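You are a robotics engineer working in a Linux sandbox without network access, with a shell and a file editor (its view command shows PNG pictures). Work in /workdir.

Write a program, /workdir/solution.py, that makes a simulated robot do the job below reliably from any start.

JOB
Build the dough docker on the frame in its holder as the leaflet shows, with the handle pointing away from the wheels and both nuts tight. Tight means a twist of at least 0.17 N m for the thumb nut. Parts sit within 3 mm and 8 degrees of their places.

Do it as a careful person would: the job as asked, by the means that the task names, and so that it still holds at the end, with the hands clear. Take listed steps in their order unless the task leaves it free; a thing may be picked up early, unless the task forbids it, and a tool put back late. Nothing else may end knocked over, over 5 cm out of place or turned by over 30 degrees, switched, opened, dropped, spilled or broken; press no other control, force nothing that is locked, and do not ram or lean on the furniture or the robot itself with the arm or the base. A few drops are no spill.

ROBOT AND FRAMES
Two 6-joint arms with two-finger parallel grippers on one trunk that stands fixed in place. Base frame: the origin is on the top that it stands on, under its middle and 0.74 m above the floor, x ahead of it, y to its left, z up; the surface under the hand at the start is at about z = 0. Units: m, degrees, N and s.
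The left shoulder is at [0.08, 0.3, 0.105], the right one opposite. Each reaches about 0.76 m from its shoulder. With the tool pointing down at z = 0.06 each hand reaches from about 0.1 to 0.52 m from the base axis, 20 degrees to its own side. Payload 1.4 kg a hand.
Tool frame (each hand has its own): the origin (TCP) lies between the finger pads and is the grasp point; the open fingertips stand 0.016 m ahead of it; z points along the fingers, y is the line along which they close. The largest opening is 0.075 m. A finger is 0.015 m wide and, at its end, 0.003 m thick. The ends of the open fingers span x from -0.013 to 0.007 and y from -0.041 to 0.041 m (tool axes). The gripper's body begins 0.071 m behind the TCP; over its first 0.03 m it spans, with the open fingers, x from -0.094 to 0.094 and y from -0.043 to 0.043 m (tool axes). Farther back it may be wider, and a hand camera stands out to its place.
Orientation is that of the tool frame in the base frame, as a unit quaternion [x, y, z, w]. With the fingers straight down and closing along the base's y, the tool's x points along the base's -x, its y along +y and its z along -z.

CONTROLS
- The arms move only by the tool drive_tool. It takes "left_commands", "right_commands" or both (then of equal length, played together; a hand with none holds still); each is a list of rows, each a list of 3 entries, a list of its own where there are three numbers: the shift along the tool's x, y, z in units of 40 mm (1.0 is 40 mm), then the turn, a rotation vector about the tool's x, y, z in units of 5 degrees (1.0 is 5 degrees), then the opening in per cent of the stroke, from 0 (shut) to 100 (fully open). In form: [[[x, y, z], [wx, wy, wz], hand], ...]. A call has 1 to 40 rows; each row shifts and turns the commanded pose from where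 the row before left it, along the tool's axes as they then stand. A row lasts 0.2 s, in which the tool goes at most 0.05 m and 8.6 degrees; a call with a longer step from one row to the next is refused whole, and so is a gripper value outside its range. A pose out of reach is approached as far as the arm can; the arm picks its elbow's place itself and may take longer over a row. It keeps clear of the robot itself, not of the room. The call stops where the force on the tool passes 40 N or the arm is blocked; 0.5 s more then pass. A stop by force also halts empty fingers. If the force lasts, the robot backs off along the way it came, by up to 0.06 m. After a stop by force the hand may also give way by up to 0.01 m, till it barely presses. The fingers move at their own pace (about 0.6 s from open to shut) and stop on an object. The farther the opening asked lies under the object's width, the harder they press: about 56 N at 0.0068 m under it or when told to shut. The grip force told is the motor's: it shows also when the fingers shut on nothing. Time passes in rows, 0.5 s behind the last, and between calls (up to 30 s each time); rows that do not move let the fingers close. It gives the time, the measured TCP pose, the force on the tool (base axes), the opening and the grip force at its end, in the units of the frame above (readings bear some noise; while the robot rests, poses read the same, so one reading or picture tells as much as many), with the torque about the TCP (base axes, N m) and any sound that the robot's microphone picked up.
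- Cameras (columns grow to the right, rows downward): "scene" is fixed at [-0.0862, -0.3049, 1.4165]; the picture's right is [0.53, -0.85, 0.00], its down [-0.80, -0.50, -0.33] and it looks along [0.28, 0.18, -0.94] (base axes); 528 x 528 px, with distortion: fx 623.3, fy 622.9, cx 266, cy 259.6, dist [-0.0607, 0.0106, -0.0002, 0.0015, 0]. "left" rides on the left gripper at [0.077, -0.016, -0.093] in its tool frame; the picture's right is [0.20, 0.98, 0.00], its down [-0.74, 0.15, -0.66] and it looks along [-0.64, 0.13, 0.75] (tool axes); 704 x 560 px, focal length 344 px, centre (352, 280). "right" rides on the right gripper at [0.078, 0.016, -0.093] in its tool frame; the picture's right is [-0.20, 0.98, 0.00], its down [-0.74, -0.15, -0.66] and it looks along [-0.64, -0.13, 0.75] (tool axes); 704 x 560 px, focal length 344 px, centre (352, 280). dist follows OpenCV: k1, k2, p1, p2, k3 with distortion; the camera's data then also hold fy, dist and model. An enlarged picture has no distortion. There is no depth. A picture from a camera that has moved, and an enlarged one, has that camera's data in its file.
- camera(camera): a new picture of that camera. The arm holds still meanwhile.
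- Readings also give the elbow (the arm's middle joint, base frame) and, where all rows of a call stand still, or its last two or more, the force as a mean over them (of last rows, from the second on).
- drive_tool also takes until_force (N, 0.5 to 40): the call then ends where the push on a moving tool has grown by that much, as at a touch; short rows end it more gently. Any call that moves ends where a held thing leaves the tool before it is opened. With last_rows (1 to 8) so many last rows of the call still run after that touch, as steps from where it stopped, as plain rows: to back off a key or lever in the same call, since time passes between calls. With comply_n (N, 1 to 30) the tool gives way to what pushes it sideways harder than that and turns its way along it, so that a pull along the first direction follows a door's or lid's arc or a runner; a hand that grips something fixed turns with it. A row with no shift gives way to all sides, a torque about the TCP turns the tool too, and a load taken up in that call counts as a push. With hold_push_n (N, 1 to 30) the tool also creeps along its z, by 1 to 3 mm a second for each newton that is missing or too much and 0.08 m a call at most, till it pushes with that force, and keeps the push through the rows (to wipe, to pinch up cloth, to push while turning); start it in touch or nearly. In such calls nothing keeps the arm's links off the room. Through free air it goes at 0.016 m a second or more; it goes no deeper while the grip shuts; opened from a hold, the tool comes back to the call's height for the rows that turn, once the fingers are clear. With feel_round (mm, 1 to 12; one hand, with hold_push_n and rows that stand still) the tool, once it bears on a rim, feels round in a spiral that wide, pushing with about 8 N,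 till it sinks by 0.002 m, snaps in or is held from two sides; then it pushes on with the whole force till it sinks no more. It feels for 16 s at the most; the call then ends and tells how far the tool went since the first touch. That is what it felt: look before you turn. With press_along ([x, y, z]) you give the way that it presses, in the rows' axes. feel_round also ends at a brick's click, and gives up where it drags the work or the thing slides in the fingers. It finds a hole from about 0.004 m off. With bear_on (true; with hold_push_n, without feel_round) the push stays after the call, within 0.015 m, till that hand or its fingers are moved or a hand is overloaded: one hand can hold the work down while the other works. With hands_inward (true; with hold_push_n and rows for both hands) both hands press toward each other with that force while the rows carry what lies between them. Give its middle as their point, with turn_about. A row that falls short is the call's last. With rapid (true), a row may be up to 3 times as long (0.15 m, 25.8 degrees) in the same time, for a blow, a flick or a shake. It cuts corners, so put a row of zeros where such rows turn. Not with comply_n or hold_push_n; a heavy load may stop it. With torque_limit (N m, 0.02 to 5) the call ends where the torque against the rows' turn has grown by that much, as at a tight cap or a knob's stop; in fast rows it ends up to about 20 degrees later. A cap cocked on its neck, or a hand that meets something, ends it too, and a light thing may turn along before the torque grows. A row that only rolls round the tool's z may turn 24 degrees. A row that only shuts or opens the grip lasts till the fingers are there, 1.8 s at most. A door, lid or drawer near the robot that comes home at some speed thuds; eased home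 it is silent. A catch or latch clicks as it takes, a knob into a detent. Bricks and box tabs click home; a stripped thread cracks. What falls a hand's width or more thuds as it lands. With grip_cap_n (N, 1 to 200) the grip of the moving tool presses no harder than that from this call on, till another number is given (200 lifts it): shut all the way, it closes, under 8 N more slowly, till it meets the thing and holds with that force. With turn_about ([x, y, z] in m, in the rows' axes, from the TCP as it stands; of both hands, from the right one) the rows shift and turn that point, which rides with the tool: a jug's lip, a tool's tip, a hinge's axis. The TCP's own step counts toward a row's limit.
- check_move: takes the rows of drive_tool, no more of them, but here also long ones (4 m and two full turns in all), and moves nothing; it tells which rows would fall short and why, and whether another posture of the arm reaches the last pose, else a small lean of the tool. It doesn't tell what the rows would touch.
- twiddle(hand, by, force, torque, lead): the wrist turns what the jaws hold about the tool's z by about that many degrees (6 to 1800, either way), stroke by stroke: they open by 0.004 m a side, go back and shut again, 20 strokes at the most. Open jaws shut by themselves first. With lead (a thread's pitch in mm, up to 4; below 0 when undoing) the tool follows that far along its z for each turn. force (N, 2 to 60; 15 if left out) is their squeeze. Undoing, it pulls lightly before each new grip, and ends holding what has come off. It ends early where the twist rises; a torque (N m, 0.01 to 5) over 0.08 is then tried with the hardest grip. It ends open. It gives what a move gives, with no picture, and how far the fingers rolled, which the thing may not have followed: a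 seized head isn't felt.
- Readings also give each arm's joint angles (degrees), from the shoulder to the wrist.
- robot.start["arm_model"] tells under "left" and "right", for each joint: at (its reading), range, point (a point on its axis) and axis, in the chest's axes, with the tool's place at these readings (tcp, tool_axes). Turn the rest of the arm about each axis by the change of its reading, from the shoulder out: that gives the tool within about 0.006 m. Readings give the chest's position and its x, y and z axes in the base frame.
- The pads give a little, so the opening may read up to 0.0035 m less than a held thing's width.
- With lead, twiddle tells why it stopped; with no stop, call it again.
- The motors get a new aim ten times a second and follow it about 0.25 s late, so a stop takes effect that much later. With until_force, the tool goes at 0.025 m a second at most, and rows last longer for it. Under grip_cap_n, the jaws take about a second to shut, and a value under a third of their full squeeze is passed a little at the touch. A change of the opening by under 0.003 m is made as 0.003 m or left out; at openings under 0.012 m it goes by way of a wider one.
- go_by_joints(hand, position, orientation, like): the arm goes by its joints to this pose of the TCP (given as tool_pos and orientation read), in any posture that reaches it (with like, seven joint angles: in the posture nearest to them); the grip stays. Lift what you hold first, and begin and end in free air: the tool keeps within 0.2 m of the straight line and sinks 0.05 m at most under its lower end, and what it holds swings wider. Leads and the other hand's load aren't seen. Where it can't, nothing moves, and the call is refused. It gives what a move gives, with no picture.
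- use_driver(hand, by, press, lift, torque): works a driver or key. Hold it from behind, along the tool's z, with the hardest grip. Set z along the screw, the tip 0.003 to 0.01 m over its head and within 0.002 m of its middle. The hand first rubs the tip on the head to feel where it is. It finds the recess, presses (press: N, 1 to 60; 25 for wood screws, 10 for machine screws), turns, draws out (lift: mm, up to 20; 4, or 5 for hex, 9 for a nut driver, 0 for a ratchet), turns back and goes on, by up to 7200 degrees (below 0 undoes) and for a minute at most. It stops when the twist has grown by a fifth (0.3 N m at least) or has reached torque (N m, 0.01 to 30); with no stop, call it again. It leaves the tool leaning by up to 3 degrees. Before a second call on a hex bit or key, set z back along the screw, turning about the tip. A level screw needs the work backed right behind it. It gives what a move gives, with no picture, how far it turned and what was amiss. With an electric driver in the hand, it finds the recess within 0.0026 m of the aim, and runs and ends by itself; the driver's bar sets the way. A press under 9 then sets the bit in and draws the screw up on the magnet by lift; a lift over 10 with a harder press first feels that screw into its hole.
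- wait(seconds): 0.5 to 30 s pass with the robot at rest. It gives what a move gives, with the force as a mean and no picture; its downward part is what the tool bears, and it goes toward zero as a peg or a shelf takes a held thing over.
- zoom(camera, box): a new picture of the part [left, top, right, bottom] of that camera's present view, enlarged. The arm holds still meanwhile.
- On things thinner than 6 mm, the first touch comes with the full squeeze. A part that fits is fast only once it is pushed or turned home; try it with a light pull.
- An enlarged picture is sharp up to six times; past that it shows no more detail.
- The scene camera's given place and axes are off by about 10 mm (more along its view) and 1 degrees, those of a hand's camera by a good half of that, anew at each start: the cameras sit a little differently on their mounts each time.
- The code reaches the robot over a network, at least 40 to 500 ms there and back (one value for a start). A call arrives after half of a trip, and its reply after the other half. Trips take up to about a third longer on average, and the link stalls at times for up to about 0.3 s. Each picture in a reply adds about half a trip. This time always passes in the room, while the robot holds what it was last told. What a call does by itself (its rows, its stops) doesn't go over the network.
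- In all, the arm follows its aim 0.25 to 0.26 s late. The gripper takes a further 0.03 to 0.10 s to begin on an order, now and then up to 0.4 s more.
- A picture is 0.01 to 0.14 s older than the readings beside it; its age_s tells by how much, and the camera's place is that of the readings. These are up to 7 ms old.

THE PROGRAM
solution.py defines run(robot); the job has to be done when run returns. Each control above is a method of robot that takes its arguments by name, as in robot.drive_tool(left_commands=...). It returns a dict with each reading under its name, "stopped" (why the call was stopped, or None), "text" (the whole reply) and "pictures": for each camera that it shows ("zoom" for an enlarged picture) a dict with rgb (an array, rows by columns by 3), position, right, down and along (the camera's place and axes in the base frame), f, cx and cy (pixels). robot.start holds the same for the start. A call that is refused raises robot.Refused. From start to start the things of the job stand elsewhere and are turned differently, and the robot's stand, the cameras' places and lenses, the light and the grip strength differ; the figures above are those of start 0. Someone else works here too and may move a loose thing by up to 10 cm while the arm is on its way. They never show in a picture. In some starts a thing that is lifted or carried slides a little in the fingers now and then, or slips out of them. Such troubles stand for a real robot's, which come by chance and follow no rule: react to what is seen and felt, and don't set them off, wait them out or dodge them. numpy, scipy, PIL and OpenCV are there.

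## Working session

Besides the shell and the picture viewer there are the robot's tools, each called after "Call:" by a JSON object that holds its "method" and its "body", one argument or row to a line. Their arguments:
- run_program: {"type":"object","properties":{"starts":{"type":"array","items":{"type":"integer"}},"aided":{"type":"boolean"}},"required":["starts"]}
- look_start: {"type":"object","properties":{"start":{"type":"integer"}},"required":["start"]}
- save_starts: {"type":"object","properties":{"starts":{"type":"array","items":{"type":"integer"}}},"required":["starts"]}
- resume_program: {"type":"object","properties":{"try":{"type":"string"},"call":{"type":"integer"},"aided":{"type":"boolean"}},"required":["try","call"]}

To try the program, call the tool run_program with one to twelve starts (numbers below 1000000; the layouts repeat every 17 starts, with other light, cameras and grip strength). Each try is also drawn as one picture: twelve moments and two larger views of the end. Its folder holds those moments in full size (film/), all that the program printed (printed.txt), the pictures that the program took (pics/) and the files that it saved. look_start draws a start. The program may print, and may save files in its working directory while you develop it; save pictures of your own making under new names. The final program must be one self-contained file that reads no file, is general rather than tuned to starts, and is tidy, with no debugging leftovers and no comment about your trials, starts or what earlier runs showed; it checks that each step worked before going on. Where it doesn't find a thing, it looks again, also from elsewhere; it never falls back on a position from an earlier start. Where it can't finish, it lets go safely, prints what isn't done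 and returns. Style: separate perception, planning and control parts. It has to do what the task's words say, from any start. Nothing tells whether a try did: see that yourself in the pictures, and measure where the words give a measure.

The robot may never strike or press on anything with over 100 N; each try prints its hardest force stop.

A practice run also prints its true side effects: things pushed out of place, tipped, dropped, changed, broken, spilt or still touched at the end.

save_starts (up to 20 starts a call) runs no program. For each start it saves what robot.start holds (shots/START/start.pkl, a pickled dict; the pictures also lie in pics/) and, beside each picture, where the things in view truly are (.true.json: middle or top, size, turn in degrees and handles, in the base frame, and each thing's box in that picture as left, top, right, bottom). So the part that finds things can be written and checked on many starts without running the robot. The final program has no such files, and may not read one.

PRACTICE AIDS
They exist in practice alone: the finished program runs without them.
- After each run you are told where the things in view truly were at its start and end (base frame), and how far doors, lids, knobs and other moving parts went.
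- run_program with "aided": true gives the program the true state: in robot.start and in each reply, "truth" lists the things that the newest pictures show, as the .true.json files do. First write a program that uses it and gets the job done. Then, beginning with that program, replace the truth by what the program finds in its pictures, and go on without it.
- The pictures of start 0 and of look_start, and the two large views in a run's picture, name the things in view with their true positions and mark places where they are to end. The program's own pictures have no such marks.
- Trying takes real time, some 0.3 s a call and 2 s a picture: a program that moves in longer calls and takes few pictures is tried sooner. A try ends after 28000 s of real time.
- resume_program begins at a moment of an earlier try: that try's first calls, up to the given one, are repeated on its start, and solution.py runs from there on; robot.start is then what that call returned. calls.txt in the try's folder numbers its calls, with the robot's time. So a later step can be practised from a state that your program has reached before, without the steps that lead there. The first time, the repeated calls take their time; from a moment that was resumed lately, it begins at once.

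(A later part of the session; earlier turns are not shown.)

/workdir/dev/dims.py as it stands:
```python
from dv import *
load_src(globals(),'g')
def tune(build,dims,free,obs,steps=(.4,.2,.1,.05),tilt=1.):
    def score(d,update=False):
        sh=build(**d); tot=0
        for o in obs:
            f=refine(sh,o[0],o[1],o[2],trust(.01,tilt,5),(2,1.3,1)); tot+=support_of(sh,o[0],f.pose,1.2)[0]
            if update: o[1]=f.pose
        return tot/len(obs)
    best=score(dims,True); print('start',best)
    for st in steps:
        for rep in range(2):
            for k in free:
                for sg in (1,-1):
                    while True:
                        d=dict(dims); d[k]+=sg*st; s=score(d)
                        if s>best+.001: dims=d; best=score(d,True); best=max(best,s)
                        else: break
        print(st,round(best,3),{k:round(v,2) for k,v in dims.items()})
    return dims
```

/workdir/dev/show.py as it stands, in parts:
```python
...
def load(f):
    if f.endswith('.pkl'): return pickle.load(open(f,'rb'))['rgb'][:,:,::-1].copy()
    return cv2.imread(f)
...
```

View /tmp/s.png

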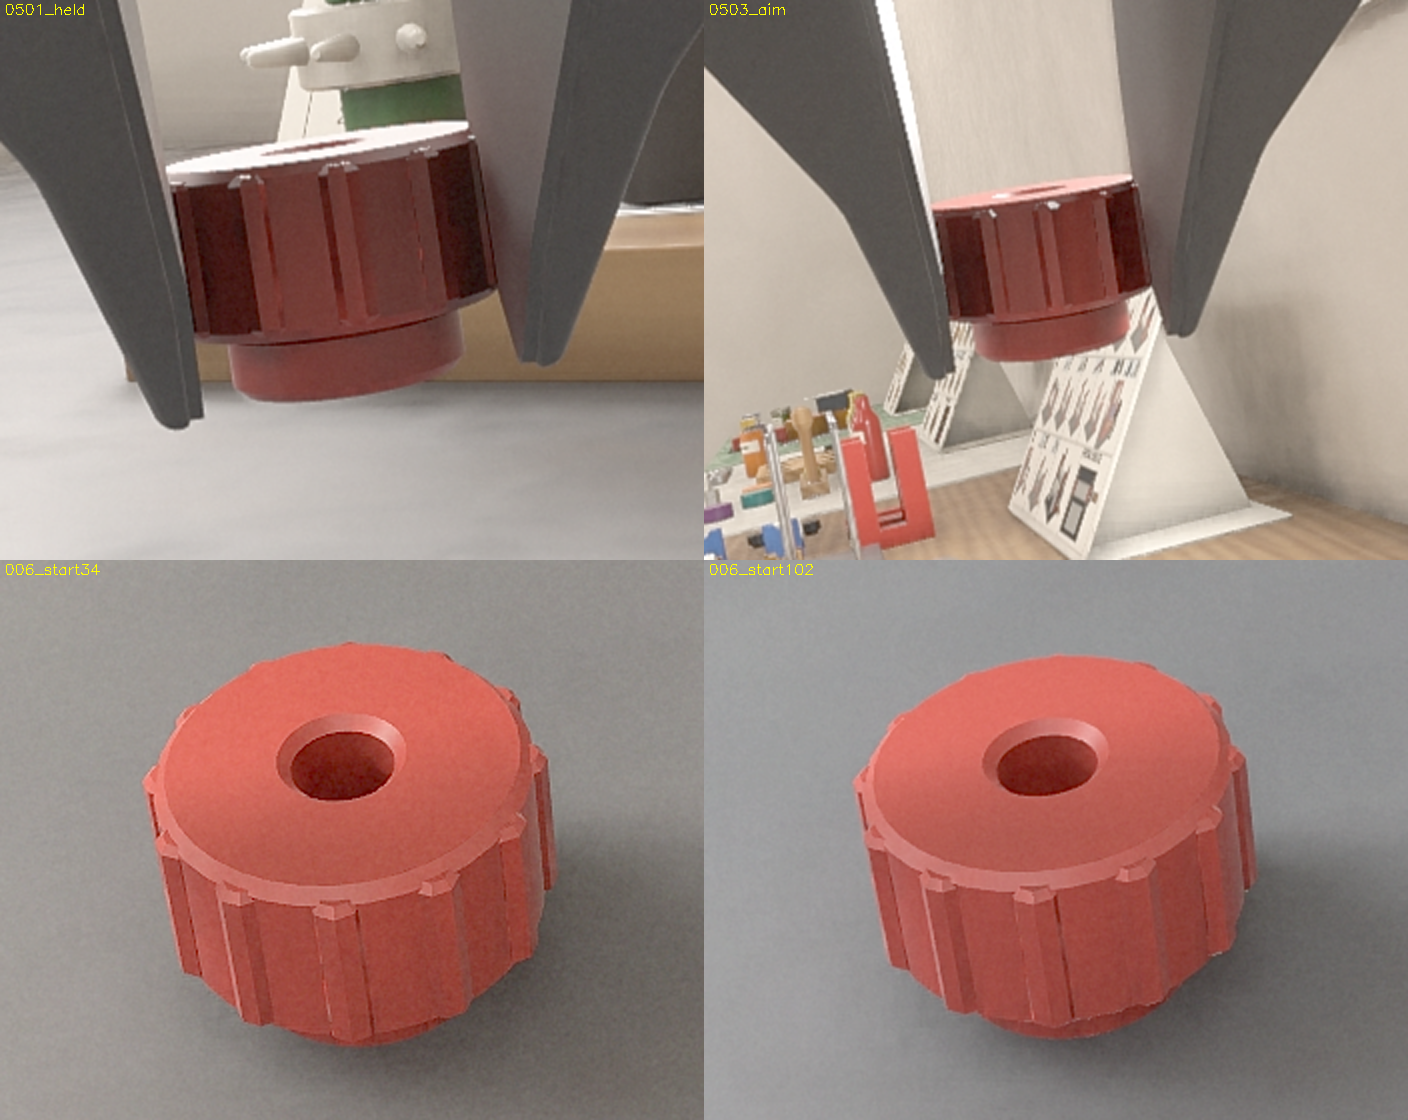

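```bash
cd /workdir; python - <<'E'
import json,glob
for t in json.load(open(glob.glob('shots/0/pics/*scene*.true.json')[0]))['things']:
    if t['name'] in('thumb nut','top link','docker frame','docker handle','leaflet'): print({k:v for k,v in t.items() if k!='box'})
E
cat runs/015_start0/log.txt | cut -c1-260 | tail -40
```

```text
{'name': 'docker handle', 'centre': [0.405, -0.136, 0.013], 'size': [0.138, 0.026, 0.026], 'yaw': 98.0, 'tilt': 0, 'foot_top_z': [0.0, 0.026]}
{'name': 'top link', 'centre': [0.345, -0.22, 0.016], 'size': [0.08, 0.028, 0.008], 'yaw': -90.0, 'tilt': 0, 'foot_top_z': [0.012, 0.02]}
{'name': 'thumb nut', 'centre': [0.501, -0.296, 0.009], 'size': [0.024, 0.024, 0.017], 'yaw': 165.0, 'tilt': 0, 'foot_top_z': [0.0, 0.017]}
{'name': 'thumb nut', 'centre': [0.287, -0.088, 0.009], 'size': [0.024, 0.024, 0.017], 'yaw': 102.0, 'tilt': 0, 'foot_top_z': [0.0, 0.017]}
{'name': 'docker frame', 'centre': [0.45, -0.01, 0.081], 'size': [0.08, 0.028, 0.137], 'yaw': -90.0, 'tilt': 0, 'foot_top_z': [0.013, 0.15]}
 498   548 at pick [-3.65 -5.41 -3.49] [0.4, 1.7, 1.1]
 499   550 gripped 21.6 22.1
 501   551 held 0.54 179 [ 2.39 -0.84  0.69] [0.74 8.28 0.02] [0.32 0.05 0.03 0.19 0.22 3.98] est-true [2.26 1.9  1.65] yaw -0.0 true tilt 1 est 8.0
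 503   554 held 0.58 181 [ 1.2  -0.16 -0.03] [-0.47  0.01 -0.  ] [0.48 0.08 0.05 0.27 0.34 3.98] est-true [ 1.22  4.27 -1.6 ] yaw -0.0 true tilt 8 est 3.2
 503   554 frame 0.19 63 [1.64 2.25 4.91] [-0.28 -0.35 -0.05] est-true [2.94 2.27 5.41] yaw 0.0 true tilt 0 est 0.4
 510   561 held 0.55 182 [ 0.46 -0.06 -0.02] [-0.13  0.06 -0.  ] [0.46 0.08 0.04 0.28 0.34 3.98] est-true [ 1.3   4.81 -1.68] yaw 0.0 true tilt 6 est 0.3
 510   561 frame 0.19 92 [-0.22 -6.39 -3.63] [0.23 1.45 0.9 ] est-true [ 1.52 -4.75 -3.11] yaw 1.0 true tilt 0 est 1.5
 515   566 checkpoint over 515
 516   567 150 [1.71 2.42 7.74] [-3.1, -0.5, 3.0] link [451 -14 154] y-90 t1 | nut [453  11 168] y146 t8 | frame [450 -10  81] y-90 t0
 517   568 148 [1.76 2.5  9.65] [0.9, 0.4, 5.8] link [451 -14 154] y-90 t1 | nut [453  11 168] y146 t8 | frame [450 -10  81] y-90 t0
 518   569 146 [ 2.71  3.28 11.53] [2.6, 0.7, 7.4] link [452 -14 154] y-90 t1 | nut [455  12 168] y146 t9 | frame [451 -10  81] y-90 t1
 519   570 144 [ 3.18  3.39 13.29] [0.8, 0.0, 6.2] link [453 -14 154] y-90 t1 | nut [455  12 168] y146 t9 | frame [451 -10  81] y-90 t1
 520   570 held 0.55 182 [ 0.54 -0.07  0.04] [-0.31 -0.17 -0.  ] [0.47 0.08 0.04 0.27 0.34 3.98] est-true [ 1.48  4.52 -3.59] yaw -0.0 true tilt 9 est 2.4
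 520   570 frame 0.19 146 [-3.1  -2.77  4.42] [ 0.86  0.48 -0.77] est-true [-1.81 -7.08  1.33] yaw 0.2 true tilt 1 est 2.2
 520   570 z 158.73
 521   575 turned [  8.28 -21.29  -3.05] -15/56 [-0.7, -4.5, -3.1] [0.04, 0.04, 0.07] nut [455 -12 161] y45 t12 | frame [451 -10  81] y-90 t1
 522   575 held 0.56 183 [-0.39  0.01 -0.11] [-0.61  0.25 -0.  ] [0.47 0.08 0.05 0.26 0.34 3.98] est-true [ 3.76 -0.53  0.46] yaw -0.0 true tilt 12 est 7.9
 522   575 frame 0.24 96 [-4.53  2.7  -2.89] [ 0.74 -0.99 -0.47] est-true [-2.33 -2.93 -6.01] yaw 0.5 true tilt 0 est 1.1
 523   576 opened frame [450 -10  81] y-90 t0
 525   583 shut 0.0 [ -4.11  -6.19 -13.41] frame [450 -10  81] y-90 t0
 526   587 turned [  8.18 -21.13  -3.34] -15/56 [-3.7, -10.4, -5.2] [0.08, 0.05, 0.09] frame [450 -10  81] y-90 t0
 527   587 held 0.24 203 [ 0.48 -1.95 -1.78] [-5.66  9.55 -0.05] [0.86 0.15 0.09 0.34 0.38 3.98] est-true [-97.8  241.67 150.9 ] yaw -0.0 true tilt 180 est 13.1
 527   587 frame 0.2 62 [ 0.26  2.17 -3.75] [0.05 0.07 0.  ] est-true [ 1.82 -2.52 -6.86] yaw 1.0 true tilt 0 est 1.5
 528   588 opened frame [450 -10  81] y-90 t0
 530   595 shut 0.0 [  0.73  -0.56 -14.38] frame [450 -10  81] y-90 t0
 531   599 turned [ 13.85 -19.25  -9.68] -15/67 [-1.0, -4.3, -2.0] [0.03, 0.02, 0.04] frame [450 -10  81] y-90 t0
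 532   599 held 0.17 174 [ 6.28 -4.37  1.94] [-2.19  2.47 -0.  ] [0.79 0.15 0.14 0.65 0.43 3.98] est-true [-88.59 240.14 150.11] yaw 0.0 true tilt 180 est 9.3
 532   599 frame 0.34 85 [10.92 -0.35  9.75] [-1.99  0.09  0.84] est-true [10.65 -5.07  6.66] yaw 1.8 true tilt 0 est 2.3
 533   601 opened frame [451  -9  82] y-90 t1
 535   606 shut 0.0 [  2.31   2.41 -14.09] frame [450 -10  81] y-90 t0
 536   611 turned [ 15.58 -16.24 -10.2 ] -15/69 [-0.1, -5.5, -3.4] [0.07, 0.04, 0.08] frame [450  -9  81] y-90 t0
 537   611 held 0.25 163 [ 2.19 -2.07  1.93] [ 5.27 -2.11  0.01] [1.1  0.18 0.15 0.53 0.33 3.98] est-true [-91.27 245.49 150.29] yaw 0.0 true tilt 180 est 7.7
 537   611 frame 0.36 68 [3.43 0.68 6.16] [-0.66 -0.71  0.47] est-true [ 4.36 -5.72  3.04] yaw 1.5 true tilt 0 est 0.9
 538   612 opened frame [451  -5  84] y-90 t4
 540   618 shut 0.0 [  1.13  -0.11 -18.46] frame [450 -10  81] y-90 t1
 541   623 turned [ 15.32 -19.14  -5.54] -15/67 [-2.7, -10.5, -2.6] [0.06, 0.06, 0.08] frame [450  -9  81] y-90 t0
 542   623 held 0.28 136 [ 0.22 -1.29  2.07] [ 5.02 -6.6   0.02] [1.47 0.3  0.08 0.56 0.33 3.98] est-true [-94.03 245.24 154.94] yaw 0.0 true tilt 180 est 12.5
 542   623 frame 0.24 81 [6.37 0.07 7.88] [-1.16 -0.83  0.3 ] est-true [ 6.86 -6.45  4.77] yaw 1.3 true tilt 0 est 1.1
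 543   624 opened frame [451  -6  84] y-90 t4
 545   631 shut 0.0 [ -1.51  -2.65 -19.08] frame [450 -10  81] y-90 t0
```

```bash
cd /workdir/dev; export OMP_NUM_THREADS=1; sed -i 's/^dims=dict(r=11.2.*/dims=dict(r=11.4,h=17,b=3.05,ci=.8,co=.6,cr=8.3,ch=5,cb=.6,hb=.4)/; s/^dims=tune(nut,dims,\[.*/dims=tune(nut,dims,["h","b","ci","co","cr","ch","cb","hb"],obs,(.3,.15))/' t21.py; timeout 500 python t21.py; grep -h "out of reach" ../runs/*/log.txt | head -3 | cut -c1-400
```

```text
1.007663667475806
0.5580295628389493
0.577989632897881
../runs/006_start34 0.5495584888242963
../runs/006_start102 0.5461057659415521
../runs/006_start17 0.5630833406699414
../runs/006_start68 0.5294995998023587
start 0.5964777564640098
0.3 0.648 {'r': 11.4, 'h': 16.4, 'b': 3.05, 'ci': 0.8, 'co': 0.6, 'cr': 7.4, 'ch': 5, 'cb': 0.6, 'hb': 0.4}
0.15 0.696 {'r': 11.4, 'h': 16.4, 'b': 3.05, 'ci': 0.8, 'co': 0.75, 'cr': 7.4, 'ch': 5.15, 'cb': 0.6, 'hb': 0.4}
left hand out of reach, approached as far as the arm can: row 10 (row 10: the arm would meet the robot's body; short by 0.007 m and 0.0 degrees)
left hand out of reach, approached as far as the arm can: row 1 (row 1: the arm would meet the robot's body; short by 0.005 m and 0.0 degrees)
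```

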